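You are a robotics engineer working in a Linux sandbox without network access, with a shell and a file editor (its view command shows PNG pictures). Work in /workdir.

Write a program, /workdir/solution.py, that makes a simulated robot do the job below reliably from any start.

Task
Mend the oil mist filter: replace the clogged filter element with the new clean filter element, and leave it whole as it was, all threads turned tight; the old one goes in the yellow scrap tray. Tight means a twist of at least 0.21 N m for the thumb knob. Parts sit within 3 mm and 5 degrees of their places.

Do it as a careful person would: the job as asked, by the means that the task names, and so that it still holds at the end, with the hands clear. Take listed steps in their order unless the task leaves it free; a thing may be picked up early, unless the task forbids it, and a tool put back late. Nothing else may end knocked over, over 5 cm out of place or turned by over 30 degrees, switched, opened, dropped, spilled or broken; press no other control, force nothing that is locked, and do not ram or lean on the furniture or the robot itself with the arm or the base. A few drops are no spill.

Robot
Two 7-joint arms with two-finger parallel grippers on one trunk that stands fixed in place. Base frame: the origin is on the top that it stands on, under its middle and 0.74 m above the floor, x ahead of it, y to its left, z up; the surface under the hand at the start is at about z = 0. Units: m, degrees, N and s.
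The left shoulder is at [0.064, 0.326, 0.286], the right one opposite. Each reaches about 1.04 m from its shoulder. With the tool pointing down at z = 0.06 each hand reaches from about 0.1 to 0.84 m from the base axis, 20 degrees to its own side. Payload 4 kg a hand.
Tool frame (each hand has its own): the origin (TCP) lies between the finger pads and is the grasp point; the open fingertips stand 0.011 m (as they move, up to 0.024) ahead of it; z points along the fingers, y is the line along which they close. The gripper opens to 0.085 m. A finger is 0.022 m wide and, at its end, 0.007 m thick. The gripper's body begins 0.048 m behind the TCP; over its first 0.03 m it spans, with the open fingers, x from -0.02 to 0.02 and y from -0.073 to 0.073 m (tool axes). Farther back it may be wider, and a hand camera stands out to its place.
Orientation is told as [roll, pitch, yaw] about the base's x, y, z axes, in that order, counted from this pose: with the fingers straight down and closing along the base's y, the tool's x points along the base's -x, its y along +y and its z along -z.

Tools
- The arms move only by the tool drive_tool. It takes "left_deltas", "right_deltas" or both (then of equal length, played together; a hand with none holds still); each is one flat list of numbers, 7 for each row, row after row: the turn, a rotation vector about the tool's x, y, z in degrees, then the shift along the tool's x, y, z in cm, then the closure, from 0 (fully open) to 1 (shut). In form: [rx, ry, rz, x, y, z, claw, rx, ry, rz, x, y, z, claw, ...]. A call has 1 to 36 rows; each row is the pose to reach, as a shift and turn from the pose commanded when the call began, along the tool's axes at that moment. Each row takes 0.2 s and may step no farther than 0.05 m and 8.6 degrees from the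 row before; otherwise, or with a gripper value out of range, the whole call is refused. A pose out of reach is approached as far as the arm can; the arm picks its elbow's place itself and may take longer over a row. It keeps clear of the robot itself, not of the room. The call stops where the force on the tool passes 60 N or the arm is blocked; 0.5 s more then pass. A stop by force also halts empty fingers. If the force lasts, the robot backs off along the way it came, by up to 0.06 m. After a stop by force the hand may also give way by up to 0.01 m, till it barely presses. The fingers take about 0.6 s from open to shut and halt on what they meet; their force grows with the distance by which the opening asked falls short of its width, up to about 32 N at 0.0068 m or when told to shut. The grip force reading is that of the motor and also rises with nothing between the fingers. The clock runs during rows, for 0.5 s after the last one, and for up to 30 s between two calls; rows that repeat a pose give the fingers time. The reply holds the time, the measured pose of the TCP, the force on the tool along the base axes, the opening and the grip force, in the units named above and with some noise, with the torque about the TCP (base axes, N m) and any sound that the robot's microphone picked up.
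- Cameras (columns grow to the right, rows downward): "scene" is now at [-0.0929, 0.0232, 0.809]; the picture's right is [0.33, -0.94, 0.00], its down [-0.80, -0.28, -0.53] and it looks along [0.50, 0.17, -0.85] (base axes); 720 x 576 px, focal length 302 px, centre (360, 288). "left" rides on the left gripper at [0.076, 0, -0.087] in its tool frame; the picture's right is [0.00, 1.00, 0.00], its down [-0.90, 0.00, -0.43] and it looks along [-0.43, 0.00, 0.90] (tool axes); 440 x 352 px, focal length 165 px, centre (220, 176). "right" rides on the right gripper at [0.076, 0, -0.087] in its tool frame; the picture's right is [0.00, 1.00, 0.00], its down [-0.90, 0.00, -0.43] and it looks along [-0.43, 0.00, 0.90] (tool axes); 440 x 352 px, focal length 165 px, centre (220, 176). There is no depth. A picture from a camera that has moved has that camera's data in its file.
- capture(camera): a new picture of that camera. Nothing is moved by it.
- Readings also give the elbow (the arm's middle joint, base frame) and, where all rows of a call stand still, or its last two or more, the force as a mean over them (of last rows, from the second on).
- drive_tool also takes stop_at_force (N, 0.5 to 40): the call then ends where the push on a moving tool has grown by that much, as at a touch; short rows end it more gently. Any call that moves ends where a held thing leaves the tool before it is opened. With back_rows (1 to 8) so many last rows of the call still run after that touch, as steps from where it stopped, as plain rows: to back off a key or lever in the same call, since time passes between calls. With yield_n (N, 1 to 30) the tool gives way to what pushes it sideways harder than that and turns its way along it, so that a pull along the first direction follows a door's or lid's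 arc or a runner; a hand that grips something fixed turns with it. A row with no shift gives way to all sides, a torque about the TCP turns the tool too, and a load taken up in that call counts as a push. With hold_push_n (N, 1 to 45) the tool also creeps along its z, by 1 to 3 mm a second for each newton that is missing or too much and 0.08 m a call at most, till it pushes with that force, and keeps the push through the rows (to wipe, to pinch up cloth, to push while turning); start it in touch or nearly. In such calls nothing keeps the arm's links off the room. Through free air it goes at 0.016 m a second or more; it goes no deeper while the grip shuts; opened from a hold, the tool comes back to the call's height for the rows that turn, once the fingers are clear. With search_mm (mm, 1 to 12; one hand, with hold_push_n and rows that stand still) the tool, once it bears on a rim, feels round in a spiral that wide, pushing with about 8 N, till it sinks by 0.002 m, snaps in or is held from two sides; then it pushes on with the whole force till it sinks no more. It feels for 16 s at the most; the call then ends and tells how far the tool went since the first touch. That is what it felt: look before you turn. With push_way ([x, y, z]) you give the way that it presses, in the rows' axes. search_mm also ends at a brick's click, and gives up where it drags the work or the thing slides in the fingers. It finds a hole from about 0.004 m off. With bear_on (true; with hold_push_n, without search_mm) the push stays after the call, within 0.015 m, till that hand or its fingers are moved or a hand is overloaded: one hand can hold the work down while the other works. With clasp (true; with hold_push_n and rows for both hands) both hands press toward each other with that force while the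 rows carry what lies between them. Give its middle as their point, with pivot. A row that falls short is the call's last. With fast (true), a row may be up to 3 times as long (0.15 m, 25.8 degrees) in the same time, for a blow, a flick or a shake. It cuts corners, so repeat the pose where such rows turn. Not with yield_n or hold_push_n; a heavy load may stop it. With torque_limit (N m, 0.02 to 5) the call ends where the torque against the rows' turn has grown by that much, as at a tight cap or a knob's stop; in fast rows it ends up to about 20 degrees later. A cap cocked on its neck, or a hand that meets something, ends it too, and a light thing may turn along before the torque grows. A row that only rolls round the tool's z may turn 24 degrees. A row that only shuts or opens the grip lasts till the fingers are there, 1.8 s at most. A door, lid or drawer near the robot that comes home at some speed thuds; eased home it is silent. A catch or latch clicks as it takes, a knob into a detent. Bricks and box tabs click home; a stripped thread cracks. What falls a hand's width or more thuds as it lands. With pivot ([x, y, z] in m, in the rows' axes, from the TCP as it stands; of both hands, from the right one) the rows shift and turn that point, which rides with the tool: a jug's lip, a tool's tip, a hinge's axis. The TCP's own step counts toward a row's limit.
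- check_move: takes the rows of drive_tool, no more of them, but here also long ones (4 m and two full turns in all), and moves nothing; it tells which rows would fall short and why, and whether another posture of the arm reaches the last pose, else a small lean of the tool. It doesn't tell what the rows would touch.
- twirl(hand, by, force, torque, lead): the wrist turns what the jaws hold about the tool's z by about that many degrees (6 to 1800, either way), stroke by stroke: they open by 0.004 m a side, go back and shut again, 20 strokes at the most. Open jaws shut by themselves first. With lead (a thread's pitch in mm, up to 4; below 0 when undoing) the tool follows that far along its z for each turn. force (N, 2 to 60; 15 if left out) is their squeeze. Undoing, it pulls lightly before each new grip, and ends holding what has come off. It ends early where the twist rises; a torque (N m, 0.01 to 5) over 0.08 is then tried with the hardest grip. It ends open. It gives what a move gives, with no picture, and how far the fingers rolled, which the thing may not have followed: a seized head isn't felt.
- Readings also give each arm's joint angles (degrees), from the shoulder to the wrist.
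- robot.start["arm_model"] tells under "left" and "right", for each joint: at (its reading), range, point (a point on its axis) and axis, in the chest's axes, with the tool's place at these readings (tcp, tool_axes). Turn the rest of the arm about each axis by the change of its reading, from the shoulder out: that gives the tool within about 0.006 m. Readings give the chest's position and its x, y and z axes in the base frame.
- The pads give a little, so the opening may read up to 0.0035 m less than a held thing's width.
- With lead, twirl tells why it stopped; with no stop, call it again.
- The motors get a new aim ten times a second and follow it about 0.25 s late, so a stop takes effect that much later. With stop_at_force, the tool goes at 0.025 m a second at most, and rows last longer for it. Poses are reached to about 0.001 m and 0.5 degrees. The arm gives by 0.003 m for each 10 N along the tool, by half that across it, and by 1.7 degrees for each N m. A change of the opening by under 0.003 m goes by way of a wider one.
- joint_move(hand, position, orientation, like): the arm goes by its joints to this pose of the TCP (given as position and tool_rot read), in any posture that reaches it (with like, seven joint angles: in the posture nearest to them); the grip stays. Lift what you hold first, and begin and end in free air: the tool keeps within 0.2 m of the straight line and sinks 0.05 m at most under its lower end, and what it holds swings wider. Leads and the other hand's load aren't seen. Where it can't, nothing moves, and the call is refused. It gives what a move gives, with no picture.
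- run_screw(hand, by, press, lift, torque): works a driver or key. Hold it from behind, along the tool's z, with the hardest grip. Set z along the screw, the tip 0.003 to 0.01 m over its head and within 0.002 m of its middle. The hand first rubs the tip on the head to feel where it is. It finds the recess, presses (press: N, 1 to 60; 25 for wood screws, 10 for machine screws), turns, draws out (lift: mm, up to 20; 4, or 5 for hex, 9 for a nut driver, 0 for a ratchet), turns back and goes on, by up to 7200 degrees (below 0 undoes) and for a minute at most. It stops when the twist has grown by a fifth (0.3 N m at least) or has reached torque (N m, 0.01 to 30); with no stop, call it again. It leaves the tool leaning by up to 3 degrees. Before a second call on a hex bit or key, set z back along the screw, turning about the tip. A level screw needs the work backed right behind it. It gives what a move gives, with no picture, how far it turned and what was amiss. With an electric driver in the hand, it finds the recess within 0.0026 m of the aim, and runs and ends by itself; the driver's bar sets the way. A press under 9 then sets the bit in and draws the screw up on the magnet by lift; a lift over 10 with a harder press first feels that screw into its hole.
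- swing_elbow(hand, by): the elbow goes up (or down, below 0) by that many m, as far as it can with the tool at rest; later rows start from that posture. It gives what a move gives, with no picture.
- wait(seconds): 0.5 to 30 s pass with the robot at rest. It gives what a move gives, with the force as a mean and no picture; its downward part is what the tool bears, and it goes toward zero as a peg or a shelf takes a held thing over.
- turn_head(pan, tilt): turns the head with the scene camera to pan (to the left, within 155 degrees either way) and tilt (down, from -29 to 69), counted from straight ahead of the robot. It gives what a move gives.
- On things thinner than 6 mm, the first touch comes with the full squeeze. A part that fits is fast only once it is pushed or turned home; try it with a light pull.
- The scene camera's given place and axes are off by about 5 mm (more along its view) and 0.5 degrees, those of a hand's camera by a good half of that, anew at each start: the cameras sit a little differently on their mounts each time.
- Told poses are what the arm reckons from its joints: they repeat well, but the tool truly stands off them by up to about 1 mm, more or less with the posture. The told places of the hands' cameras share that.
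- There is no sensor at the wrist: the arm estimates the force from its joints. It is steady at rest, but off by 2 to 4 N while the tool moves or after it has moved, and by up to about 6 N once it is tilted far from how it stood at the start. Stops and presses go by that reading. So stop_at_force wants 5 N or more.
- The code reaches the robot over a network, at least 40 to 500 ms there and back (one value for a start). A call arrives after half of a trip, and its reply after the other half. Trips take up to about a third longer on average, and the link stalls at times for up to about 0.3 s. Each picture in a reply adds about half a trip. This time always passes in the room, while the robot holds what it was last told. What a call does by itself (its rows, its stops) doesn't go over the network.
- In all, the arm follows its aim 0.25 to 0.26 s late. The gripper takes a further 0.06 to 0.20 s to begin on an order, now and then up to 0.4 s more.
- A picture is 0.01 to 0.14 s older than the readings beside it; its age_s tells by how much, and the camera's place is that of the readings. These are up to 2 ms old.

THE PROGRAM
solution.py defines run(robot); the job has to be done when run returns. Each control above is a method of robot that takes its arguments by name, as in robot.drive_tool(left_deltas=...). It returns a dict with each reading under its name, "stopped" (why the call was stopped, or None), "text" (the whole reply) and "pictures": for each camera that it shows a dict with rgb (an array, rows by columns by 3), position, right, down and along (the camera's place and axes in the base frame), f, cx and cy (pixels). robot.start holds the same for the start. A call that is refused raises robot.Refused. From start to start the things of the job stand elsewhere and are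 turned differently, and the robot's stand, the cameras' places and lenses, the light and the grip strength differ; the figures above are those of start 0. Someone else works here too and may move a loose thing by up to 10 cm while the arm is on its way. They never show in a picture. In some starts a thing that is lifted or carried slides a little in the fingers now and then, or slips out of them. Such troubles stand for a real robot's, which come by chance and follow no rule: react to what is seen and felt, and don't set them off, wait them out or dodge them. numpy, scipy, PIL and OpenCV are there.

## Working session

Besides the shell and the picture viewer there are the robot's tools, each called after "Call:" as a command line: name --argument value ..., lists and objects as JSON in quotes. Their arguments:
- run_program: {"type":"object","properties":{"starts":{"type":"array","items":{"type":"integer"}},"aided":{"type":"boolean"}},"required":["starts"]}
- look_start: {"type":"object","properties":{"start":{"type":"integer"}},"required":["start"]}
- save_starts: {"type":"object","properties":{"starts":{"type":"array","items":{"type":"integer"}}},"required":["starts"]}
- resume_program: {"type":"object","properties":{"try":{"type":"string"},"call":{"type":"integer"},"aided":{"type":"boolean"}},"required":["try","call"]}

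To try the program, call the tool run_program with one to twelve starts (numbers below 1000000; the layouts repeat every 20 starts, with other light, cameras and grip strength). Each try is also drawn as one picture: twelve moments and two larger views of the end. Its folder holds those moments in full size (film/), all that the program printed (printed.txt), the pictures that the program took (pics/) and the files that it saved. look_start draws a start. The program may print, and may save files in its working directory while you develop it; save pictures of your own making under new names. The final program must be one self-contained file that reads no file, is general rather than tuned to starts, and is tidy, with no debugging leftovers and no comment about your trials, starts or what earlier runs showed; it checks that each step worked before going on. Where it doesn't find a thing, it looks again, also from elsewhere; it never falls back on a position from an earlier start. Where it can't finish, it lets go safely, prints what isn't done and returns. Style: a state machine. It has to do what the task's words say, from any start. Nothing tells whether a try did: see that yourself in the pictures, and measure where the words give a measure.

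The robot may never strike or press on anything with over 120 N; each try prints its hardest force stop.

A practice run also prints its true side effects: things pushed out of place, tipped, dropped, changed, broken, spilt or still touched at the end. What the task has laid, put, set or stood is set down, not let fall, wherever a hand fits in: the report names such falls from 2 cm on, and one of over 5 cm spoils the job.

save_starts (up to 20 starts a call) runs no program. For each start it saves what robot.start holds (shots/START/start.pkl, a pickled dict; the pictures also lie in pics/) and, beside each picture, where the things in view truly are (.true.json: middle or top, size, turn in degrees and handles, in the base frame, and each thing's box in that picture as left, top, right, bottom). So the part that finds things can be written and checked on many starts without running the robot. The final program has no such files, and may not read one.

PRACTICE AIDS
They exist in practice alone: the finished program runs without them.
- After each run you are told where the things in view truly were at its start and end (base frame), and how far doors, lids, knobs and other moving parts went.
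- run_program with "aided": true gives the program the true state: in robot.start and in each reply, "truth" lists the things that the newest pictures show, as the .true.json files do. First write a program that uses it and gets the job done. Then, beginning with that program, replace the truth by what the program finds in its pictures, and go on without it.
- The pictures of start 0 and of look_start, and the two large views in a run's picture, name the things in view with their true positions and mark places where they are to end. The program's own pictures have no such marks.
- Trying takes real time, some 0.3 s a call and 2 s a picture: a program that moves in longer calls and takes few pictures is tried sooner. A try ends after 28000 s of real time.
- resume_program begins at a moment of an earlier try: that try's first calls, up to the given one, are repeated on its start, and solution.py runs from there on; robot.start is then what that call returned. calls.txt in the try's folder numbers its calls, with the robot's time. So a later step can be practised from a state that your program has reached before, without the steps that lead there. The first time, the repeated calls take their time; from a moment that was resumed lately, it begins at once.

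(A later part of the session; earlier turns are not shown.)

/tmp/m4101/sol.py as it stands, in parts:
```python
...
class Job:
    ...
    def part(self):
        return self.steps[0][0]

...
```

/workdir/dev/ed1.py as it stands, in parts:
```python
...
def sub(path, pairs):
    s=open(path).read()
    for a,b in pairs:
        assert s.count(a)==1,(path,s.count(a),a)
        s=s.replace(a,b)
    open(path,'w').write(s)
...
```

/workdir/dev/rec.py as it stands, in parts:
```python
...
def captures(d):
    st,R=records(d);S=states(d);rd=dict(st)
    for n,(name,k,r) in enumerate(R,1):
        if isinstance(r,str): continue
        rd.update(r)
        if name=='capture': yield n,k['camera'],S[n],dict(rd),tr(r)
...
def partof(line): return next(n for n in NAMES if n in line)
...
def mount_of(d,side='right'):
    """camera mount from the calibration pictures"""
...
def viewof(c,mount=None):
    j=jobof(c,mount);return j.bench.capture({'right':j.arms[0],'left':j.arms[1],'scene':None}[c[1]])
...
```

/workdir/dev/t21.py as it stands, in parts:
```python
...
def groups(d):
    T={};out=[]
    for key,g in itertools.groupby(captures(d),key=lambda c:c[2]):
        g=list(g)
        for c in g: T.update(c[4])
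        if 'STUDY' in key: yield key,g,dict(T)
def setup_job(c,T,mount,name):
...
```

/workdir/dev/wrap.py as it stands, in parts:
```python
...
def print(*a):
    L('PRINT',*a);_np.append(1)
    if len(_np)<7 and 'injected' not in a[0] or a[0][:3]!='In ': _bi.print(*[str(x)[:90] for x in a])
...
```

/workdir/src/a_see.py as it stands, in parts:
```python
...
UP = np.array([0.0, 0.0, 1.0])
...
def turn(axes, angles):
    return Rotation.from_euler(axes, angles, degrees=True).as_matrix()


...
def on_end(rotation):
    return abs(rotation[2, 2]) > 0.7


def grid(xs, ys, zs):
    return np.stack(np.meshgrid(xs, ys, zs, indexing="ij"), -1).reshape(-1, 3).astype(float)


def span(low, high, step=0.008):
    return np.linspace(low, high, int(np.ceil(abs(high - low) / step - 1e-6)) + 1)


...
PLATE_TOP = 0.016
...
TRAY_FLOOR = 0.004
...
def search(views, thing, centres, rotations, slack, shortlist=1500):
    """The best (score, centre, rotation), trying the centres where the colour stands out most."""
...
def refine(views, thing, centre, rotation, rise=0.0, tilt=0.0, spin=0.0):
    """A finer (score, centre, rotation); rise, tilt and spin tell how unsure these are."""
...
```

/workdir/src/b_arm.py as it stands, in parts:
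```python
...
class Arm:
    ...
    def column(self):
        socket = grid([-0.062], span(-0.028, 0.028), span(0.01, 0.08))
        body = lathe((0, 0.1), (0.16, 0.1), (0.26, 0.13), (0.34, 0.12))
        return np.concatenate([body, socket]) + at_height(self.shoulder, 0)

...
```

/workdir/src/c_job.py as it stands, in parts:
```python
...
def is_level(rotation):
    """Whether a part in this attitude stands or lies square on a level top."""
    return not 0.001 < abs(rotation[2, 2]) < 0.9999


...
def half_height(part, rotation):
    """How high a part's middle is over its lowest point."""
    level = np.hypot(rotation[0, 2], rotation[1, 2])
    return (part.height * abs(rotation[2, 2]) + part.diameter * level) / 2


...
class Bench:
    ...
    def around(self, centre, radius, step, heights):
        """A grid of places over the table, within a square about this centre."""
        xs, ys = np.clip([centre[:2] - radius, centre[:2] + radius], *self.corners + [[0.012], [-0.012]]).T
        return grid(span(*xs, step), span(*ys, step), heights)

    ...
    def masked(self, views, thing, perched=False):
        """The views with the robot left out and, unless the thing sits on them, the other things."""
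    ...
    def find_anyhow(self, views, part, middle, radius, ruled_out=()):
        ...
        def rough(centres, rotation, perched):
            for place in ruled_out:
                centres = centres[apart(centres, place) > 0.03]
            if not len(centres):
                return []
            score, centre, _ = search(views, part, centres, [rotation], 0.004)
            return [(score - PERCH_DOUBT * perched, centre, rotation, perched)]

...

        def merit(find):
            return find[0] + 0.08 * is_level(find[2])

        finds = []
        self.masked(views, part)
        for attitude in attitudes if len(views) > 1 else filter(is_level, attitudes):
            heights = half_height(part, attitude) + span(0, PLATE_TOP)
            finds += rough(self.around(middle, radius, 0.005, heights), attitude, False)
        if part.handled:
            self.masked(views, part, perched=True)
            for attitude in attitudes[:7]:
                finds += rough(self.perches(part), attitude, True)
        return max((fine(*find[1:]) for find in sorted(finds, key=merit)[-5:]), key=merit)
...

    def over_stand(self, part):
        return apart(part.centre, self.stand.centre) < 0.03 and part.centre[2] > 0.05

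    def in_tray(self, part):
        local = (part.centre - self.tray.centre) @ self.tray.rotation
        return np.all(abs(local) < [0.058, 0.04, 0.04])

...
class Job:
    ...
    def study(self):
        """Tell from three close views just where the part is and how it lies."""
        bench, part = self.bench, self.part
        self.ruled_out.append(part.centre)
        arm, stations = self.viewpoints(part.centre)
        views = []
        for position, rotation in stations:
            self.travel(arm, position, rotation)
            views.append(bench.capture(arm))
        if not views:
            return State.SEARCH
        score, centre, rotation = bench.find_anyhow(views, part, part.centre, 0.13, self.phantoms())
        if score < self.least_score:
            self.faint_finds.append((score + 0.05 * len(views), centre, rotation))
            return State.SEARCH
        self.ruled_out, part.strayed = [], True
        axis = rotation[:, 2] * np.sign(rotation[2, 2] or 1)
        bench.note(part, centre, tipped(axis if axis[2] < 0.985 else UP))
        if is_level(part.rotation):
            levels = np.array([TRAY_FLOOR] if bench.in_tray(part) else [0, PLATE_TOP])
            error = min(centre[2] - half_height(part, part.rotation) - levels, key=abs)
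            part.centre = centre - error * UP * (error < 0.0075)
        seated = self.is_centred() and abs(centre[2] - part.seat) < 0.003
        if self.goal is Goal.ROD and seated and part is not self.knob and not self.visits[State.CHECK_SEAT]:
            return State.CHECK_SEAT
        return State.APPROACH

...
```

```bash
cd /workdir; cat dev/t23.py; echo ------; cat dev/t21.py; echo -----; cat dev/ed1.py; echo ----; cat dev/mk.sh; echo; cat /tmp/plan.py
```

```text
from t21 import *
# usage: run:firstcall ...
ims=[];labs=[]
for a in sys.argv[1:]:
    d,n=a.split(':');d='runs/'+d;G=list(groups(d));key,g,T=next(x for x in G if x[1][0][0]>=int(n));name=partof(key)
    later=[c[4][name] for c in captures(d) if c[0]>=g[0][0] and name in c[4]];T[name]=later[0]
    tc=np.array(T[name]['centre']);at=np.array(key.split('[')[1].split(']')[0].split(),float);m=mount_of(d)
    j,p=setup_job(g[0],T,m,name);V=[viewof((*c[:4],T),m) for c in g]
    s,ce,ro=j.bench.find_anyhow(V,p,at,.13);p.centre,p.rotation=ce,ro
    print(a,name,round(float(s),2),(ce-tc)*1000,ro[:,2],T[name]['tilt'],[round(float(j.bench.find_again(v,p,.12)[0]),2) for v in V],[round(1000*apart(j.bench.find_again(v,p,.12)[1],tc)) for v in V])
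    for v in j.bench.masked(V,p):
        ims.append(overlay(v,[p.points()],S=2,half=55,at=v.project(tc)));v.rgb=np.dstack([v.maps[p.looks(ro)[0]]*200+55]*3);ims.append(overlay(v,[p.points()],S=2,half=55,at=v.project(tc)));labs+=[a,'']
mont(ims,'v/a.png',6,labels=labs)
------
from rec import *
import itertools
def axis_of(t):
    return t
def groups(d):
    T={};out=[]
    for key,g in itertools.groupby(captures(d),key=lambda c:c[2]):
        g=list(g)
        for c in g: T.update(c[4])
        if 'STUDY' in key: yield key,g,dict(T)
def setup_job(c,T,mount,name):
    c=(*c[:4],T);j=jobof(c,mount);b=j.bench
    for p in b.parts:
        t=T.get(p.name)
        if t:
            ce=np.array(t['centre'])
            if p in b.stack and apart(ce,b.stand.centre)>.005: b.stack.remove(p)
            p.centre=ce;p.handled=p.name!='clean filter element' or c[0]>60
    return j,next(p for p in b.parts if p.name==name)
if __name__=='__main__':
  for d in sorted(glob.glob('runs/01[0123]_*'))[int(sys.argv[1])::2]:
    m=None;last=None
    for key,g,T in groups(d):
        name=partof(key)
        if name not in T: continue
        tc=np.array(T[name]['centre']);at=np.array(key.split('[')[1].split(']')[0].split(),float)
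        if last is not None and np.allclose(last,tc,atol=.002): continue
        if name.startswith('clean') and g[0][0]<40 and not d.endswith(('t1','t14','t2')): continue
        last=tc
        if m is None: m=mount_of(d)
        j,p=setup_job(g[0],T,m,name);V=[viewof((*c[:4],T),m) for c in g]
        s,ce,ro=j.bench.find_anyhow(V,p,at,.13);err=np.linalg.norm(ce-tc)
        s2,c2,r2=j.bench.find_anyhow(V,p,at,.13,[tc+np.array([a,b,0]) for a in (-.03,0,.03) for b in (-.03,0,.03)]) if apart(tc,j.bench.stand.centre)>.05 else (0,tc*0,0)
        print(d[5:],g[0][0],g[0][1][0],len(g),name[:9],f"tilt {T[name]['tilt']} z {tc[2]:.3f} far {apart(at,tc):.2f} | {s:.2f} err {err*1000:.0f} | false {s2:.2f} z {c2[2]:.3f} dstand {apart(c2,j.bench.stand.centre):.2f}",flush=True)
-----
import re
def sub(path, pairs):
    s=open(path).read()
    for a,b in pairs:
        assert s.count(a)==1,(path,s.count(a),a)
        s=s.replace(a,b)
    open(path,'w').write(s)
def meth(path,name,text,indent='    '):
    """replace a whole function or method"""
    s=open(path).read()
    m=re.search(rf'^{indent}def {name}\(.*?\n(?=\n*(?:{indent}[^ \n]|[^ \n])|\Z)',s,re.S|re.M)
    assert m,name
    open(path,'w').write(s[:m.start()]+text.lstrip('\n')+s[m.end():])
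A,B,C='/workdir/src/a_see.py','/workdir/src/b_arm.py','/workdir/src/c_job.py'
----
#!/bin/bash
cd /workdir; cat src/a_see.py src/b_arm.py src/c_job.py "$@" > solution.py; python -m py_compile solution.py && echo built

def _d(n,g,off,z=.19,t=40,w='stand'): return ('drop',n,g,w,off,z,t)
PLANS={
 9:[_d('knob','ROD',(0,-.04),t=10),_d('knob','TABLE',(0,.048),t=0),_d('charcoal','TABLE',(0,-.055),t=0),_d('hood','TABLE',(-.06,0),t=0)],
 18:[_d('knob','ROD',(0,-.01),t=0),_d('hood','ROD',(0,.01),t=0),_d('charcoal','ROD',(0,-.01),t=0),_d('housing','ROD',(0,-.01),.21,0),_d('seal','ROD',(0,.01),t=0),_d('clean','ROD',(0,.012),.2,0)],
 5:[_d('knob','TABLE',(0,-.02),t=0),_d('hood','TABLE',(0,.02),t=0),_d('charcoal','TABLE',(0,-.02),t=0),_d('housing','TABLE',(0,-.025),.21,0),_d('seal','TABLE',(0,.02),t=0),_d('clogged','TRAY',(0,-.025),.2,0)],
 0:[_d('housing','TABLE',(0,.05),.21,0,'tray'),_d('clogged','TRAY',(0,.045),.2,20,'tray')],
}
```

```bash
cd /workdir; export OMP_NUM_THREADS=1; python - <<'E'
import sys;sys.path.insert(0,'dev')
from ed1 import *
sub(B,[("socket = grid([-0.062], span(-0.028, 0.028), span(0.01, 0.08))","socket = grid([-0.051], span(-0.03, 0.03), span(0.01, 0.08))")])
E
dev/mk.sh; cat dev/rec.py | head -60; python -W ignore dev/t23.py 014_start49:80 013_start29:485
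```

```text
built
import sys,pickle,glob,os
sys.path.insert(0,'/workdir/dev')
from mock import *
from mont import mont
np.set_printoptions(precision=1,suppress=True,linewidth=220)
def records(d):
    f=open(d+'/rec.pkl','rb');st=pickle.load(f);out=[]
    while True:
        try: out.append(pickle.load(f))
        except EOFError: return st,out
def tr(r):
    t=r.get('truth') or [];return {x['name']:x for x in (t.get('things',t) if isinstance(t,dict) else t)}
def states(d):
    """call number -> state line"""
    cur=None;S={}
    for l in open(d+'/log.txt'):
        if l.startswith('=='): cur=l
        elif l.split() and l.split()[0].isdigit(): S[int(l.split()[0])]=cur
    return S
def captures(d):
    st,R=records(d);S=states(d);rd=dict(st)
    for n,(name,k,r) in enumerate(R,1):
        if isinstance(r,str): continue
        rd.update(r)
        if name=='capture': yield n,k['camera'],S[n],dict(rd),tr(r)
NAMES=[p.name for p in make_parts()]
def partof(line): return next(n for n in NAMES if n in line)
def tool(rd,side): return np.array(rd[side+'_position']),turn('xyz',rd[side+'_tool_rot'])@np.diag([-1.,1,-1])
def overlay(v,clouds,S=5,half=48,at=None):
    c=np.round(v.project(clouds[0]).mean(0) if at is None else at).astype(int)-half
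    M=np.array([[S,0,(0.5-c[0])*S-.5],[0,S,(0.5-c[1])*S-.5]],float)
    im=cv2.warpAffine((v.rgb[:,:,::-1]*(0.6+0.4*v.seen[...,None])).astype(np.uint8),M,(int(2*half*S),int(2*half*S)),flags=cv2.INTER_CUBIC)
    for k,P in enumerate(clouds):
        for a in outline(v.project(P)[None],50,64)[0][0]: cv2.circle(im,tuple(np.round(M[:,:2]@a+M[:,2]).astype(int).tolist()),1,[(0,255,0),(0,0,255),(255,0,255)][k%3],-1)
    return im
def mount_of(d,side='right'):
    """camera mount from the calibration pictures"""
    cs=[c for c in captures(d) if 'CALIBRATE' in c[2] and c[1]==side][:4]
    if not cs: return np.zeros(6)
    st=make_furniture()[0];kn=make_parts()[-1];t=cs[-1][4]['filter stand'];st.centre=at_height(t['centre'],0);st.rotation=turn('z',t['yaw']);kn.centre=at_height(st.centre,kn.seat)
    views=[viewof(c) for c in cs]
    def model(ch):
        o=[]
        for v in views:
            v.correct(ch[3:]);o+=[(v,t.colour,t.corners@(turn('z',ch[2])@t.rotation).T+t.centre+[*ch[:2],0]) for t in (st,kn)]
        return o
    return fit(model,[.01,.01,5]+[.003]*3+[.3]*3)[3:]
def jobof(c,mount=None):
    class R:
        start=c[3];Refused=KeyError
        def capture(s,camera): return c[3]
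    j=Job(R());b=j.bench
    for th,k,o in((b.stand,'filter stand',0),(b.tray,'yellow scrap tray',0),(b.leaflet,'filter leaflet',90)):
        b.note(th,*((at_height(c[4][k]['centre'],0),turn('z',c[4][k]['yaw']+o)) if k in c[4] else (np.array([2.,2,0]),np.eye(3))))
    if mount is not None: j.arms[0].mount=mount
    return j
def viewof(c,mount=None):
    j=jobof(c,mount);return j.bench.capture({'right':j.arms[0],'left':j.arms[1],'scene':None}[c[1]])
class Replay:
    """feeds the recorded replies to the program as it was run (sol of that run), up to a call"""
014_start49:80 thumb knob 0.78 [  1.   -0.5 -16.1] [0.5 0.9 0. ] 0 [0.68, 0.22, 0.75] [4, 92, 1]
013_start29:485 thumb knob 0.71 [ 4.2  0.1 -4.4] [-1.   0.1  0. ] 180 [0.68, 0.21, 0.71] [4, 75, 5]
```

View /workdir/v/a.png

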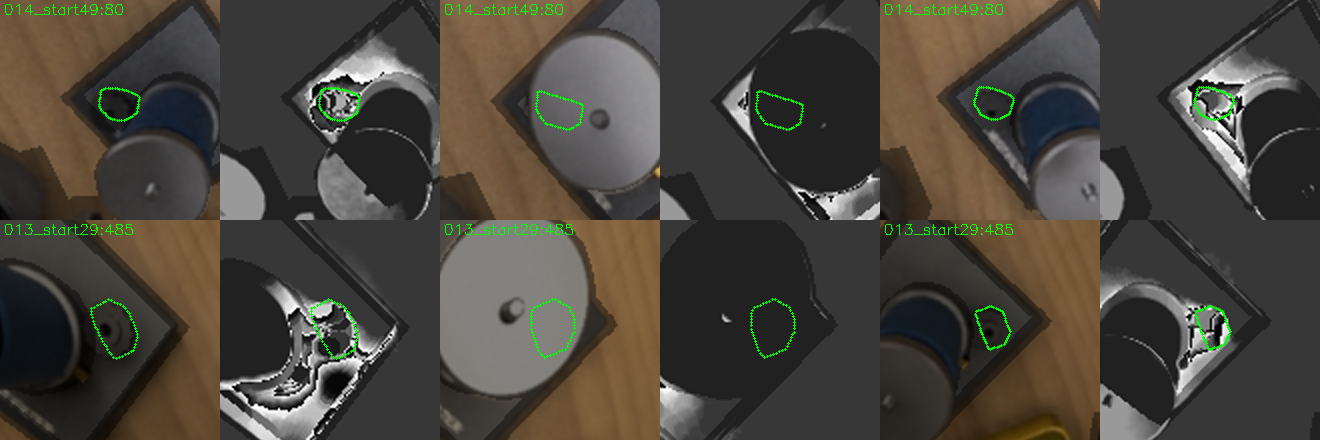

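```bash
cd /workdir; export OMP_NUM_THREADS=1; cat > dev/t24.py <<'E'
from t21 import *
for a in sys.argv[1:]:
    d,n=a.split(':');d='runs/'+d;G=list(groups(d));key,g,T=next(x for x in G if x[1][0][0]>=int(n));name=partof(key)
    later=[c[4][name] for c in captures(d) if c[0]>=g[0][0] and name in c[4]];T[name]=later[0]
    tc=np.array(T[name]['centre']);at=np.array(key.split('[')[1].split(']')[0].split(),float);m=mount_of(d)
    j,p=setup_job(g[0],T,m,name);V=[viewof((*c[:4],T),m) for c in g];b=j.bench
    b.masked(V,p);print(a,tc*1000)
    for tilt,yaws in ((0,[0]),(180,[0]),(22,range(0,360,60)),(60,range(0,360,30)),(90,range(0,180,15))):
        best=None
        for yaw in yaws:
            R=turn('yz',[tilt,yaw])
            s,c,_=search(V,p,b.around(at,.13,.005,[half_height(p,R)+PLATE_TOP]),[R],.004)
            if best is None or s>best[0]: best=s,c,R
        s2,c2,R2=refine(V,p,best[1],best[2],rise=.005,tilt=0 if is_level(best[2]) else 12,spin=12)
        print('  ',tilt,round(float(best[0]),2),(best[1]-tc)*1000,round(float(s2),2),(c2-tc)*1000)
E
python -W ignore dev/t24.py 014_start49:80 013_start29:485
```

```text
014_start49:80 [159.  56.  28.]
   0 0.63 [ 4.2  1.5 -2.5] 0.61 [ 0.5  0.5 -1.6]
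   180 0.65 [-0.8  1.5 -2.5] 0.61 [-0.2  2.9  0.4]
   22 0.63 [4.2 1.5 2.6] 0.63 [0.7 1.4 0.8]
   60 0.8 [9.2 6.5 6.2] 0.74 [ 5.5  2.4 -1.9]
   90 0.75 [4.2 6.5 3.5] 0.69 [0.2 4.7 0.3]
013_start29:485 [250.  13.  28.]
   0 0.65 [-2.6  1.3 -2.5] 0.71 [-0.3  0.8 -6.2]
   180 0.72 [-2.6  1.3 -2.5] 0.72 [-0.3  0.8 -0. ]
   22 0.66 [2.4 1.3 2.6] 0.74 [-0.4  1.4 -6.5]
   60 0.63 [-2.6  1.3  6.2] 0.75 [-2.8  1.9 -5.5]
   90 0.69 [2.4 1.3 3.5] 0.71 [ 4.4  0.3 -3.2]
```

```bash
cd /workdir; export OMP_NUM_THREADS=1; python - <<'E'
import sys;sys.path.insert(0,'dev')
from ed1 import *
sub(C,[("""        def merit(find):
            return find[0] + 0.08 * is_level(find[2])

        finds = []
        self.masked(views, part)
        for attitude in attitudes if len(views) > 1 else filter(is_level, attitudes):
            heights = half_height(part, attitude) + span(0, PLATE_TOP)
            finds += rough(self.around(middle, radius, 0.005, heights), attitude, False)
""","""        def merit(find):
            score, _, rotation = find[:3]
            on_its_face = on_end(rotation) and part.height < part.diameter
            return score + 0.08 * is_level(rotation) + 0.12 * on_its_face

        finds = []
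        self.masked(views, part)
        feet = self.around(middle, radius, 0.005, span(0, PLATE_TOP))
        feet = feet[(feet[:, 2] == PLATE_TOP) | ~self.over_plate(feet)]
        for attitude in attitudes if len(views) > 1 else filter(is_level, attitudes):
            finds += rough(feet + half_height(part, attitude) * UP, attitude, False)
"""),
("""    def over_stand(self, part):
""","""    def over_plate(self, points):
        local = (points - self.stand.centre) @ self.stand.rotation
        return np.all(abs(local[..., :2]) < 0.06, axis=-1)

    def settle(self, part):
        \"\"\"Bring a level part's measured height to that of the top on which it rests.\"\"\"
        tops = [PLATE_TOP] if self.over_plate(part.centre) else [0, PLATE_TOP]
        tops = np.array([TRAY_FLOOR] if self.in_tray(part) else tops)
        error = min(part.centre[2] - half_height(part, part.rotation) - tops, key=abs)
        if is_level(part.rotation) and error < 0.0075:
            part.centre = part.centre - error * UP

    def over_stand(self, part):
"""),
("""        if is_level(part.rotation):
            levels = np.array([TRAY_FLOOR] if bench.in_tray(part) else [0, PLATE_TOP])
            error = min(centre[2] - half_height(part, part.rotation) - levels, key=abs)
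            part.centre = centre - error * UP * (error < 0.0075)
""","""        bench.settle(part)
""")])
sub('dev/t21.py',[("| {s:.2f} err {err*1000:.0f} |","| {s:.2f} err {err*1000:.0f} tilt {np.degrees(np.arccos(min(1,abs(ro[2,2])))):.0f} |"),("01[0123]_*","01[01234]_*")])
E
dev/mk.sh; (timeout 550 python -W ignore dev/t21.py 0 > /tmp/t21_0.txt 2>&1 &) ; timeout 550 python -W ignore dev/t21.py 1 > /tmp/t21_1.txt 2>&1; sleep 5; cat /tmp/t21_0.txt /tmp/t21_1.txt | sort -k5,5 -k1,1 | cut -c1-140
```

```text
built
010_start19 283 r 3 charcoal  tilt 0 z 0.008 far 0.04 | 0.92 err 1 tilt 0 | false 0.01 z 0.024 dstand 0.31
013_start20 147 r 3 charcoal  tilt 0 z 0.008 far 0.17 | 0.18 err 229 tilt 0 | false 0.18 z 0.026 dstand 0.03
013_start24 162 r 3 charcoal  tilt 180 z 0.008 far 0.14 | 0.60 err 4 tilt 0 | false 0.17 z 0.029 dstand 0.04
013_start29 337 r 3 charcoal  tilt 180 z 0.008 far 0.14 | 0.72 err 5 tilt 29 | false 0.11 z 0.024 dstand 0.02
014_start45 152 r 3 charcoal  tilt 180 z 0.008 far 0.20 | 0.07 err 200 tilt 0 | false 0.07 z 0.024 dstand 0.02
014_start58 380 r 3 charcoal  tilt 90 z 0.025 far 0.08 | 0.73 err 1 tilt 90 | false 0.18 z 0.012 dstand 0.16
010_start1 24 l 3 clean fil tilt 90 z 0.020 far 0.00 | 0.95 err 2 tilt 90 | false 0.01 z 0.044 dstand 0.34
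010_start1 43 l 3 clean fil tilt 91 z 0.036 far 0.10 | 0.95 err 2 tilt 90 | false 0.11 z 0.034 dstand 0.30
010_start1 70 r 3 clean fil tilt 90 z 0.021 far 0.06 | 0.82 err 0 tilt 90 | false 0.04 z 0.037 dstand 0.30
010_start19 47 l 3 clean fil tilt 0 z 0.028 far 0.03 | 0.76 err 5 tilt 0 | false 0.03 z 0.029 dstand 0.26
010_start2 23 l 3 clean fil tilt 0 z 0.043 far 0.01 | 0.89 err 4 tilt 0 | false 0.00 z 0.037 dstand 0.45
010_start2 42 l 3 clean fil tilt 0 z 0.043 far 0.12 | 0.89 err 4 tilt 0 | false 0.00 z 0.044 dstand 0.10
011_start14 28 l 3 clean fil tilt 0 z 0.043 far 0.00 | 0.92 err 1 tilt 0 | false 0.23 z 0.037 dstand 0.21
012_start1 26 l 3 clean fil tilt 90 z 0.020 far 0.01 | 0.95 err 2 tilt 90 | false 0.00 z 0.021 dstand 0.34
012_start14 27 l 3 clean fil tilt 0 z 0.043 far 0.22 | 0.10 err 201 tilt 90 | false 0.10 z 0.028 dstand 0.22
012_start18 205 r 3 clean fil tilt 123 z 0.051 far 0.04 | 0.84 err 2 tilt 58 | false 0.38 z 0.035 dstand 0.16
012_start9 187 r 3 clean fil tilt 180 z 0.028 far 0.07 | 0.96 err 1 tilt 0 | false 0.27 z 0.034 dstand 0.16
012_start9 217 r 3 clean fil tilt 180 z 0.028 far 0.00 | 0.84 err 1 tilt 0 | false 0.21 z 0.037 dstand 0.16
013_start21 50 l 3 clean fil tilt 0 z 0.028 far 0.05 | 0.82 err 3 tilt 0 | false 0.10 z 0.008 dstand 0.34
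014_start43 171 r 3 clean fil tilt 0 z 0.028 far 0.00 | 0.82 err 2 tilt 0 | false 0.23 z 0.034 dstand 0.17
014_start43 207 r 3 clean fil tilt 0 z 0.028 far 0.02 | 0.83 err 1 tilt 0 | false 0.39 z 0.018 dstand 0.24
014_start58 203 r 3 clean fil tilt 90 z 0.021 far 0.12 | 0.78 err 2 tilt 90 | false 0.25 z 0.067 dstand 0.01
010_start0 404 r 3 clogged f tilt 0 z 0.032 far 0.01 | 0.95 err 2 tilt 0 | false 0.10 z 0.034 dstand 0.19
010_start5 348 r 3 clogged f tilt 0 z 0.032 far 0.00 | 0.97 err 1 tilt 0 | false 0.08 z 0.029 dstand 0.18
011_start15 296 r 3 clogged f tilt 0 z 0.074 far 0.31 | 0.87 err 329 tilt 0 | false 0.00 z 0.000 dstand 0.34
011_start17 339 r 3 clogged f tilt 0 z 0.032 far 0.04 | 1.00 err 1 tilt 0 | false 0.06 z 0.029 dstand 0.18
012_start15 226 r 3 clogged f tilt 0 z 0.074 far 0.11 | 0.99 err 121 tilt 0 | false 0.00 z 0.000 dstand 0.34
013_start23 259 l 3 clogged f tilt 90 z 0.025 far 0.06 | 0.59 err 5 tilt 90 | false 0.06 z 0.021 dstand 0.25
013_start25 240 r 3 clogged f tilt 90 z 0.024 far 0.07 | 0.63 err 2 tilt 90 | false 0.42 z 0.072 dstand 0.01
014_start40 296 r 3 clogged f tilt 0 z 0.032 far 0.04 | 0.88 err 1 tilt 0 | false 0.04 z 0.029 dstand 0.33
010_start9 239 r 3 filter ho tilt 90 z 0.029 far 0.06 | 0.95 err 1 tilt 90 | false 0.07 z 0.028 dstand 0.19
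010_start9 294 r 3 filter ho tilt 0 z 0.038 far 0.05 | 0.64 err 1 tilt 0 | false 0.11 z 0.028 dstand 0.15
011_start12 152 r 3 filter ho tilt 90 z 0.029 far 0.10 | 0.97 err 2 tilt 90 | false 0.04 z 0.039 dstand 0.37
011_start12 447 r 3 filter ho tilt 90 z 0.029 far 0.11 | 0.65 err 3 tilt 90 | false 0.02 z 0.043 dstand 0.11
012_start0 168 r 3 filter ho tilt 90 z 0.029 far 0.42 | 0.00 err 584 tilt 90 | false 0.00 z 0.029 dstand 0.07
012_start1 165 r 3 filter ho tilt 0 z 0.078 far 0.00 | 0.04 err 36 tilt 90 | false 0.00 z 0.000 dstand 0.28
012_start12 162 r 3 filter ho tilt 0 z 0.038 far 0.00 | 0.69 err 1 tilt 0 | false 0.03 z 0.037 dstand 0.31
012_start15 416 r 3 filter ho tilt 180 z 0.038 far 0.04 | 0.71 err 1 tilt 0 | false 0.22 z 0.027 dstand 0.28
013_start20 181 r 3 filter ho tilt 90 z 0.029 far 0.14 | 0.29 err 4 tilt 90 | false 0.01 z 0.037 dstand 0.10
013_start23 139 r 3 filter ho tilt 69 z 0.044 far 0.07 | 0.86 err 3 tilt 68 | false 0.13 z 0.051 dstand 0.22
013_start24 196 r 3 filter ho tilt 90 z 0.029 far 0.08 | 0.80 err 1 tilt 90 | false 0.12 z 0.031 dstand 0.07
013_start24 385 r 3 filter ho tilt 0 z 0.038 far 0.00 | 0.72 err 1 tilt 0 | false 0.05 z 0.028 dstand 0.22
013_start25 135 r 3 filter ho tilt 90 z 0.033 far 0.09 | 0.92 err 3 tilt 90 | false 0.12 z 0.031 dstand 0.31
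013_start29 137 r 3 filter ho tilt 0 z 0.038 far 0.00 | 0.75 err 2 tilt 0 | false 0.04 z 0.030 dstand 0.27
013_start29 242 r 3 filter ho tilt 90 z 0.029 far 0.16 | 0.31 err 2 tilt 90 | false 0.02 z 0.045 dstand 0.16
014_start40 158 r 3 filter ho tilt 0 z 0.078 far 0.00 | 0.61 err 1 tilt 0 | false 0.00 z 0.000 dstand 0.27
014_start40 186 r 3 filter ho tilt 90 z 0.029 far 0.31 | 0.00 err 424 tilt 90 | false 0.00 z 0.029 dstand 0.32
014_start40 221 r 3 filter ho tilt 90 z 0.029 far 0.06 | 0.92 err 1 tilt 90 | false 0.11 z 0.029 dstand 0.56
014_start40 405 r 3 filter ho tilt 0 z 0.038 far 0.00 | 0.66 err 1 tilt 0 | false 0.03 z 0.030 dstand 0.08
014_start45 202 r 3 filter ho tilt 0 z 0.078 far 0.02 | 0.46 err 183 tilt 90 | false 0.00 z 0.000 dstand 0.23
014_start51 246 r 3 filter ho tilt 0 z 0.038 far 0.02 | 0.67 err 2 tilt 0 | false 0.06 z 0.029 dstand 0.52
014_start51 263 r 3 filter ho tilt 0 z 0.038 far 0.08 | 0.89 err 2 tilt 0 | false 0.06 z 0.029 dstand 0.53
014_start52 150 r 3 filter ho tilt 0 z 0.078 far 0.00 | 0.71 err 2 tilt 0 | false 0.00 z 0.000 dstand 0.23
014_start58 333 r 3 filter ho tilt 17 z 0.109 far 0.00 | 0.67 err 1 tilt 17 | false 0.00 z 0.000 dstand 0.42
010_start0 248 r 3 seal disc tilt 0 z 0.005 far 0.05 | 0.99 err 1 tilt 0 | false 0.00 z 0.013 dstand 0.24
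010_start1 223 r 3 seal disc tilt 0 z 0.005 far 0.00 | 0.98 err 2 tilt 0 | false 0.00 z 0.005 dstand 0.24
012_start9 262 r 3 seal disc tilt 0 z 0.005 far 0.26 | 0.00 err 442 tilt 0 | false 0.00 z 0.005 dstand 0.20
012_start9 274 r 2 seal disc tilt 180 z 0.005 far 0.00 | 0.98 err 1 tilt 0 | false 0.00 z 0.013 dstand 0.24
012_start9 301 r 2 seal disc tilt 180 z 0.005 far 0.02 | 0.98 err 0 tilt 0 | false 0.00 z 0.005 dstand 0.29
013_start20 252 r 3 seal disc tilt 0 z 0.023 far 0.00 | 0.98 err 2 tilt 0 | false 0.00 z 0.013 dstand 0.14
013_start23 210 l 3 seal disc tilt 0 z 0.009 far 0.01 | 0.91 err 4 tilt 0 | false 0.00 z 0.013 dstand 0.13
013_start24 257 r 3 seal disc tilt 0 z 0.107 far 0.06 | 1.00 err 176 tilt 0 | false 0.00 z 0.000 dstand 0.33
013_start25 201 r 3 seal disc tilt 0 z 0.009 far 0.00 | 0.98 err 1 tilt 0 | false 0.00 z 0.021 dstand 0.19
014_start45 275 r 3 seal disc tilt 0 z 0.107 far 0.02 | 0.00 err 218 tilt 0 | false 0.00 z 0.000 dstand 0.23
014_start53 193 r 3 seal disc tilt 0 z 0.005 far 0.01 | 0.99 err 1 tilt 0 | false 0.00 z 0.021 dstand 0.11
014_start58 286 r 3 seal disc tilt 180 z 0.005 far 0.17 | 1.00 err 1 tilt 1 | false 0.00 z 0.021 dstand 0.06
011_start14 331 r 3 thumb kno tilt 0 z 0.010 far 0.00 | 0.91 err 3 tilt 0 | false 0.00 z 0.025 dstand 0.09
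011_start4 154 l 3 thumb kno tilt 180 z 0.010 far 0.03 | 0.86 err 5 tilt 0 | false 0.00 z 0.009 dstand 0.40
012_start3 90 r 3 thumb kno tilt 90 z 0.015 far 0.10 | 0.62 err 3 tilt 90 | false 0.36 z 0.026 dstand 0.04
012_start5 90 r 3 thumb kno tilt 0 z 0.146 far 0.00 | 0.69 err 1 tilt 0 | false 0.00 z 0.000 dstand 0.23
013_start29 462 r 3 thumb kno tilt 0 z 0.010 far 0.01 | 0.89 err 2 tilt 0 | false 0.37 z 0.032 dstand 0.03
013_start29 485 r 3 thumb kno tilt 180 z 0.028 far 0.01 | 0.71 err 6 tilt 0 | false 0.00 z 0.000 dstand 0.21
014_start45 90 r 3 thumb kno tilt 0 z 0.146 far 0.00 | 0.64 err 0 tilt 0 | false 0.00 z 0.000 dstand 0.23
014_start49 91 r 3 thumb kno tilt 0 z 0.028 far 0.01 | 0.61 err 2 tilt 0 | false 0.10 z 0.026 dstand 0.05
014_start58 544 r 3 thumb kno tilt 90 z 0.015 far 0.17 | 0.63 err 11 tilt 90 | false 0.17 z 0.027 dstand 0.03
010_start0 115 r 3 vent hood tilt 0 z 0.131 far 0.02 | 0.56 err 2 tilt 0 | false 0.00 z 0.000 dstand 0.27
010_start0 138 r 3 vent hood tilt 0 z 0.006 far 0.00 | 0.75 err 2 tilt 0 | false 0.36 z 0.057 dstand 0.15
010_start17 280 r 3 vent hood tilt 0 z 0.006 far 0.07 | 0.90 err 2 tilt 1 | false 0.07 z 0.006 dstand 0.34
010_start2 135 r 3 vent hood tilt 0 z 0.131 far 0.00 | 0.65 err 2 tilt 0 | false 0.00 z 0.000 dstand 0.23
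010_start3 284 r 3 vent hood tilt 0 z 0.006 far 0.01 | 0.82 err 1 tilt 0 | false 0.00 z 0.013 dstand 0.22
010_start9 356 r 3 vent hood tilt 0 z 0.006 far 0.00 | 0.91 err 1 tilt 0 | false 0.00 z 0.022 dstand 0.06
011_start8 287 r 3 vent hood tilt 0 z 0.006 far 0.09 | 0.94 err 3 tilt 0 | false 0.04 z 0.014 dstand 0.07
012_start3 150 r 3 vent hood tilt 180 z 0.006 far 0.15 | 0.42 err 20 tilt 90 | false 0.18 z 0.134 dstand 0.00
013_start20 124 r 3 vent hood tilt 180 z 0.006 far 0.12 | 0.79 err 3 tilt 0 | false 0.16 z 0.131 dstand 0.00
013_start24 124 r 3 vent hood tilt 0 z 0.006 far 0.09 | 0.69 err 1 tilt 0 | false 0.33 z 0.132 dstand 0.00
013_start29 392 r 3 vent hood tilt 180 z 0.006 far 0.09 | 0.86 err 2 tilt 0 | false 0.01 z 0.006 dstand 0.08
014_start40 123 r 3 vent hood tilt 0 z 0.006 far 0.01 | 0.76 err 2 tilt 0 | false 0.02 z 0.013 dstand 0.07
014_start45 129 r 3 vent hood tilt 0 z 0.006 far 0.16 | 0.96 err 2 tilt 0 | false 0.01 z 0.005 dstand 0.08
014_start58 462 r 3 vent hood tilt 180 z 0.006 far 0.12 | 0.85 err 3 tilt 0 | false 0.20 z 0.105 dstand 0.01
```

```bash
cd /workdir; awk 'length>100' solution.py | wc -l; awk 'length>110 {print FNR": "$0}' solution.py; cat dev/mock.py | head -80
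```

```text
57
556:         stops = np.repeat([self.polar(self.position, self.rotation), self.polar(position, rotation)], 2, axis=0)
563:             for azimuth, reach, z, twist, *lean in here + in_steps(change, max(length / 0.03, angle / TURN_STEP)):
564:                 poses.append((self.station(azimuth, reach, z), turn("z", azimuth) @ from_rotvec(lean) @ facing(twist)))
780:             if self.likeness(view, thing, 0.012) > 0.5 or sample(view.seen, view.project(thing.points())).mean() < 0.6:
1326:         return [place for place in self.misses if sum(apart(place, other) < 0.02 for other in self.misses) > 1]
1381:             ways += [(part.centre, pointing(upward, np.cross(end, UP)), part.height, 7) for end in (axis, -axis)]
1397:             detour = 3 * (arm is not self.worker) + 9 * (self.goal is Goal.TRAY and not self.bench.tray_spots(arm))
1420:         spots = [spot for spot in bench.free_spots(part, self.worker) if 0.2 < apart(spot, arm.shoulder) < 0.68]
1446:             poses = [pose for pose in sorted(poses, key=behind_filter) if self.can_visit(arm, *pose, obstacles)]
1521:         for arm, azimuth, radius in ((right, 45, 0.35), (right, 65, 0.45), (right, 65, 0.62), (right, 45, 0.52),
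1522:                                      (right, 10, 0.55), (right, 10, 0.25), (left, -55, 0.3), (left, -10, 0.26),
1546:         arm.move(position + (0.006 + min(2 * half_height(self.part, self.part.rotation), 0.036)) * UP, rotation)
"""Crude kinematic stand-in, only to shake out logic errors."""
import sys,pickle,glob,json,time,importlib.util,traceback
import numpy as np,cv2
src=''.join(open(f'/workdir/src/{n}.py').read() for n in('a_see','b_arm','c_job'));import os;os.makedirs(f'/tmp/m{os.getpid()}');open(f'/tmp/m{os.getpid()}/sol.py','w').write(src)
sys.path.insert(0,f'/tmp/m{os.getpid()}');import sol;from sol import *
def fk(m,q):
    T=np.eye(4)
    for a0,a,p,ax in zip(m['at'],q,m['point'],m['axis']):
        R=from_rotvec(unit(np.array(ax))*(a-a0));M=np.eye(4);M[:3,:3]=R;M[:3,3]=p-R@p;T=T@M
    return T[:3,:3]@m['tcp']+T[:3,3]+[0,0,.286],T[:3,:3]@np.array(m['tool_axes']).T
COL={'light':(215,210,205),'pale':(215,210,205),'brown':(75,50,28),'red':(185,75,50),'blue':(70,110,160),'dark':(62,60,60),'grey':(104,102,102),'yellow':(180,142,45)}
class Mock:
    class Refused(Exception): pass
    def __init__(s,n,faults=()):
        s.start=pickle.load(open(f'/workdir/shots/{n}/start.pkl','rb'));T={};s.n=0;s.faults=list(faults);s.jm=0
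        for f in glob.glob(f'/workdir/shots/{n}/pics/*.true.json'):
            t=json.load(open(f));T.update({x['name']:x for x in (t.get('things',t) if isinstance(t,dict) else t)})
        s.parts=make_parts();s.stand,s.tray,s.leaf=make_furniture()
        for th,k,o in((s.stand,'filter stand',0),(s.tray,'yellow scrap tray',0),(s.leaf,'filter leaflet',90)):
            th.centre=at_height(T[k]['centre'],0);th.rotation=turn('z',T[k]['yaw']+o)
        for p in s.parts[1:]: p.centre=at_height(s.stand.centre,p.seat)
        e=T['clean filter element'];s.parts[0].centre=np.array(e['centre']);s.parts[0].rotation=turn('yz',[e['tilt'],e['yaw']])
        b=T['spares board'];s.board=grid([-.055,.055],[-.055,.055],[0,.015])@turn('z',b['yaw']).T+at_height(b['centre'],0)
        s.A={k:dict(p=np.array(s.start[k+'_position']),R=np.diag([-1.,1,-1]),w=.085,held=None) for k in('left','right')}
        s.scene=pickle.load(open('/workdir/runs/008_start2/s0.pkl','rb'));s.threaded=True
        s.arms={k:Arm(Link(s),k,0) for k in s.A}
    def reply(s,stopped=None,**k):
        s.n+=1;assert s.n<2500
        r=dict(stopped=stopped,text='',time=s.n,**k)
        for side,a in s.A.items():
            q=s.arms[side].posture(a['p'],a['R']);q=a.get('q',np.zeros(7)) if q is None else q;a['q']=q
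            el=s.arms[side].shoulder+turn('yz',[q[1],q[0]*s.arms[side].mirror])@UP*.42
            r.update({side+'_position':a['p'].round(4),side+'_tool_rot':Rotation.from_matrix(a['R']@np.diag([-1.,1,-1])).as_euler('xyz',degrees=True).round(1),side+'_grip_width':a['w'],side+'_joint angles':q,side+'_elbow':el})
        return r
    def floor(s,p):
        if apart(p.centre,s.stand.centre)<.004: return (THREAD_START+p.height/2) if p is s.parts[-1] else p.seat
        return half_height(p,p.rotation)+(.004 if apart(p.centre,s.tray.centre)<.04 else 0)
    def drive_tool(s,stop_at_force=None,**k):
        side='left' if 'left_deltas' in k else 'right';rows=np.array(k[side+'_deltas']).reshape(-1,7);a=s.A[side];p0,R0=a['p'],a['R'];knob=s.parts[-1]
        d=np.diff(np.r_[np.zeros((1,7)),rows],axis=0);assert len(rows)<=36
        if np.linalg.norm(d[:,3:6],axis=1).max()>5 or (np.linalg.norm(d[:,:3],axis=1).max()>(8.6 if abs(d[:,:2]).max()>0 else 24)): raise s.Refused('row')
        for r in rows:
            a['p']=p0+R0@r[3:6]/100;a['R']=R0@from_rotvec(r[:3])
            if s.n>4 and s.arms[side].posture(a['p'],a['R']) is None: print('   !! unreachable',side,a['p'].round(3),round(s.arms[side].twist(a['p'],a['R'])))
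            w=.085*(1-r[6])
            if a['held'] and w>a['held'][0].diameter: a['held']=None
            if a['held']:
                p,o,Q=a['held']
                if p is knob and s.threaded:
                    if r is not None: a['p']=p0
                    continue
                p.centre=a['p']+a['R']@o;p.rotation=a['R']@Q
                if stop_at_force and a['p'][2]<p0[2] and p.centre[2]<s.floor(p):
                    dz=s.floor(p)-p.centre[2];p.centre=p.centre+dz*UP;a['p']=a['p']+dz*UP;return s.reply('touch')
                for f in s.faults:
                    if f[0] in p.name and p.centre[2]>.165:
                        s.faults.remove(f);p.rotation=turn('yz',f[2]);p.centre=at_height(s.stand.centre+f[1],half_height(p,p.rotation)+f[1][2]);a['held']=None;a['w']=0;return s.reply('the held thing left the tool')
            else:
                a['w']=w;tip=a['p']+a['R'][:,2]*finger_reach(w)
                for p in s.parts:
                    o=(p.centre-a['p'])@a['R']
                    if w==0 and abs(o[1])<.01 and abs(o[0])<.03 and -.01<o[2]<finger_reach(p.diameter)+half_height(p,a['R'].T@p.rotation)-.002:
                        if not a['held'] or p.diameter>a['held'][0].diameter: a['held']=p,o,a['R'].T@p.rotation;a['w']=p.diameter-.001
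                    if stop_at_force and 0<w<.02 and apart(tip,p.centre)<.01 and tip[2]<p.centre[2]+p.height/2:
                        a['p']=a['p']+(p.centre[2]+p.height/2-tip[2])*UP;return s.reply('touch')
        if a['held'] and a['held'][0] is knob and abs(rows[-1,2])>40 and apart(knob.centre,s.stand.centre)<.003 and knob.centre[2]<.155:
            dz=-rows[-1,2]/360e3
            if s.threaded: knob.centre=knob.centre+dz*UP;a['p']=a['p']+dz*UP
            s.threaded=knob.centre[2]<THREAD_START+knob.height/2
        return s.reply()
    def joint_move(s,hand,position,orientation,like):
        a=s.A[hand];a['p']=np.array(position);a['R']=turn('xyz',orientation)@np.diag([-1.,1,-1]);s.jm+=1
        p,R=fk(s.start['arm_model'][hand],like);assert np.linalg.norm(p-a['p'])<.04 and np.linalg.norm(to_rotvec(R.T@a['R']))<2,(hand,p,a['p'],R,a['R'])
        if a['held']: p,o,Q=a['held'];p.centre=a['p']+a['R']@o;p.rotation=a['R']@Q
        return s.reply()
    def twirl(s,**k): p=s.parts[-1];p.centre=at_height(p.centre,p.seat);return s.reply('the twist at the wrist rose to the torque asked for')
    def wait(s,**k): return s.reply()
    turn_head=swing_elbow=wait
    def capture(s,camera):
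        if camera=='scene': pic=dict(s.scene);size=(576,720)
```

```bash
cd /workdir; cp -r src old/src014; for f in src/*.py; do awk -v f=$f 'length>100 {print substr(f,5,1) FNR": "$0}' $f; done
```

```text
a148:         Part("filter housing", "blue", (0.040, 0.058), (0.114, 0.058), (0.116, 0.054), ledge=(0.023, 0.0285)),
a150:         Part("vent hood", "light", (0.126, 0.044), (0.135, 0.058), (0.137, 0.0545), ledge=(0.021, 0.0285)),
a151:         Part("thumb knob", "dark", (0.137, 0.018), (0.1437, 0.031), (0.156, 0.031), ledge=(0.0055, 0.0125)),
a233:         """Leave out the robot and these bodies; on grey plates, count only what stands out from them."""
a285:         filled = sample(view.maps[colour], 0.6 * points + 0.4 * points.mean(1, keepdims=True)).clip(0, 1)
a299:         standing_out = cv2.blur(patches, (size, size)) - 0.8 * cv2.blur(patches, (3 * size, 3 * size))
a328:         gaps = ((pixels[first] * (1 - share) + pixels[second] * share - targets) * normals[0]).sum(1)
a368:     """Whether the part's upper face brightens outward over its ledge, on the side far from the camera."""
a370:     spokes = np.c_[np.cos(angles), np.sin(angles), 0 * angles][:, None] * span(*part.ledge, 0.0005)[:, None]
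b102:         """A pose as azimuth, radius and height about the shoulder, the hand's twist, and its lean."""
b107:         return np.array([azimuth, apart(position, self.shoulder), position[2], twist, *to_rotvec(lean)])
b163:         return np.r_[to_rotvec(self.rotation.T @ rotation), (position - self.position) @ self.rotation]
b183:         stops = np.repeat([self.polar(self.position, self.rotation), self.polar(position, rotation)], 2, axis=0)
b190:             for azimuth, reach, z, twist, *lean in here + in_steps(change, max(length / 0.03, angle / TURN_STEP)):
b191:                 poses.append((self.station(azimuth, reach, z), turn("z", azimuth) @ from_rotvec(lean) @ facing(twist)))
b215:         return self.drive(in_steps(np.r_[angle * UP, advance * UP], max(2, abs(angle) / 20)), **options)
c49:         xs, ys = np.clip([centre[:2] - radius, centre[:2] + radius], *self.corners + [[0.012], [-0.012]]).T
c72:         return np.concatenate([thing.points() for thing in things] + self.stand_middle() + walls + robot)
c80:             robot += [each.column()] + (each.hand()[:8] if each is arm else each.links() + each.hand())
c84:         """The views with the robot left out and, unless the thing sits on them, the other things."""
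c108:         yaws = {self.stand: range(0, 90, 9), self.tray: range(0, 180, 9), self.leaflet: range(-32, 33, 4)}
c111:                                          [turn("z", yaw) for yaw in yaws[thing]], 0.01, shortlist=None)
c125:         """The (score, centre, rotation) of a part that may stand, lean or lie, or sit on something."""
c173:             if self.likeness(view, thing, 0.012) > 0.5 or sample(view.seen, view.project(thing.points())).mean() < 0.6:
c297:                       + [(self.clogged, Goal.TRAY)] + [(part, Goal.ROD) for part in (self.clean, *covers)]
c300:         self.hold = None                       # the held part's centre and rotation in the tool's axes
c351:         """Look at the filter from several sides: this gives its axis and the camera's true mount."""
c369:                 outlines += [(view, thing.colour, thing.corners @ (turn("z", changes[2]) @ thing.rotation).T
c426:         """Look for the part from one place after another; failing that, take up the best faint find."""
c431:             finds.append(bench.find_anyhow([view], part, *in_sight(view), self.ruled_out + self.phantoms()))
c462:         if self.goal is Goal.ROD and seated and part is not self.knob and not self.visits[State.CHECK_SEAT]:
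c582:             arm.move(at_height(arm.position, position[2] - 0.012), rotation, step=0.003, guard=TOUCH)
c626:         """See that the part is centred on the rod, and feel that its top is as low as it should be."""
c672:         if self.steps and self.goal is Goal.TRAY and self.hold is None and self.bench.in_tray(self.part):
c687:         print("The filter is whole and tight, with the clean element in it and the old one in the tray.")
c713:                        if gaps(boxes, *self.over_rod(0.17, way * (twist + 5)), obstacles).min() < 0.02)
c719:         return [place for place in self.misses if sum(apart(place, other) < 0.02 for other in self.misses) > 1]
c725:         """Whether the part may stay where it was just seen; handy if it is easy to take from there."""
c747:         """The cost of grasping or releasing the part in this pose; infinite if it cannot be done."""
c752:         lowest = position[2] + min((grid(*boxes[0]) * [1, side, 1] @ rotation[2]).min() for side in (1, -1))
c754:         room = np.minimum(room, gaps(boxes, overhead, rotation, obstacles[obstacles[:, 2] > CLEAR_HEIGHT]))
c771:             ways = [(part.centre + inset * end - depth * UP, turn("z", bearing(end)), part.diameter, cost)
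c774:             ways += [(part.centre, pointing(upward, np.cross(end, UP)), part.height, 7) for end in (axis, -axis)]
c790:             detour = 3 * (arm is not self.worker) + 9 * (self.goal is Goal.TRAY and not self.bench.tray_spots(arm))
c799:         """The tool's pose that has the held part's middle at centre, and its axis upright or level."""
c813:         spots = [spot for spot in bench.free_spots(part, self.worker) if 0.2 < apart(spot, arm.shoulder) < 0.68]
c820:             poses = [self.carrying_pose(centre, arm.azimuth(spot) + twist) for twist in range(-120, 121, 20)]
c838:             poses = [(middle + turn("z", azimuth) @ [*shift, 0], facing(azimuth)) for shift in VIEW_SHIFTS]
c839:             poses = [pose for pose in sorted(poses, key=behind_filter) if self.can_visit(arm, *pose, obstacles)]
c846:                 and gaps(hand_boxes(WIDE_OPEN, WIDE_OPEN), position, rotation, obstacles).min() > 0.015
c866:             if arm.move(at_height(arm.position, self.safe_height(arm)), step=0.03, guard=guard, within=0.02):
c888:         """Go round the shoulder to high over a pose, drawing the hand in as far as the way needs."""
c908:         """Views of the table: from the head, from the hands at rest, then from many other places."""
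c914:         for arm, azimuth, radius in ((right, 45, 0.35), (right, 65, 0.45), (right, 65, 0.62), (right, 45, 0.52),
c915:                                      (right, 10, 0.55), (right, 10, 0.25), (left, -55, 0.3), (left, -10, 0.26),
c939:         arm.move(position + (0.006 + min(2 * half_height(self.part, self.part.rotation), 0.036)) * UP, rotation)
c940:         if arm.move(position, rotation, step=0.004, guard=8) and arm.position[2] > position[2] + 0.003:
```

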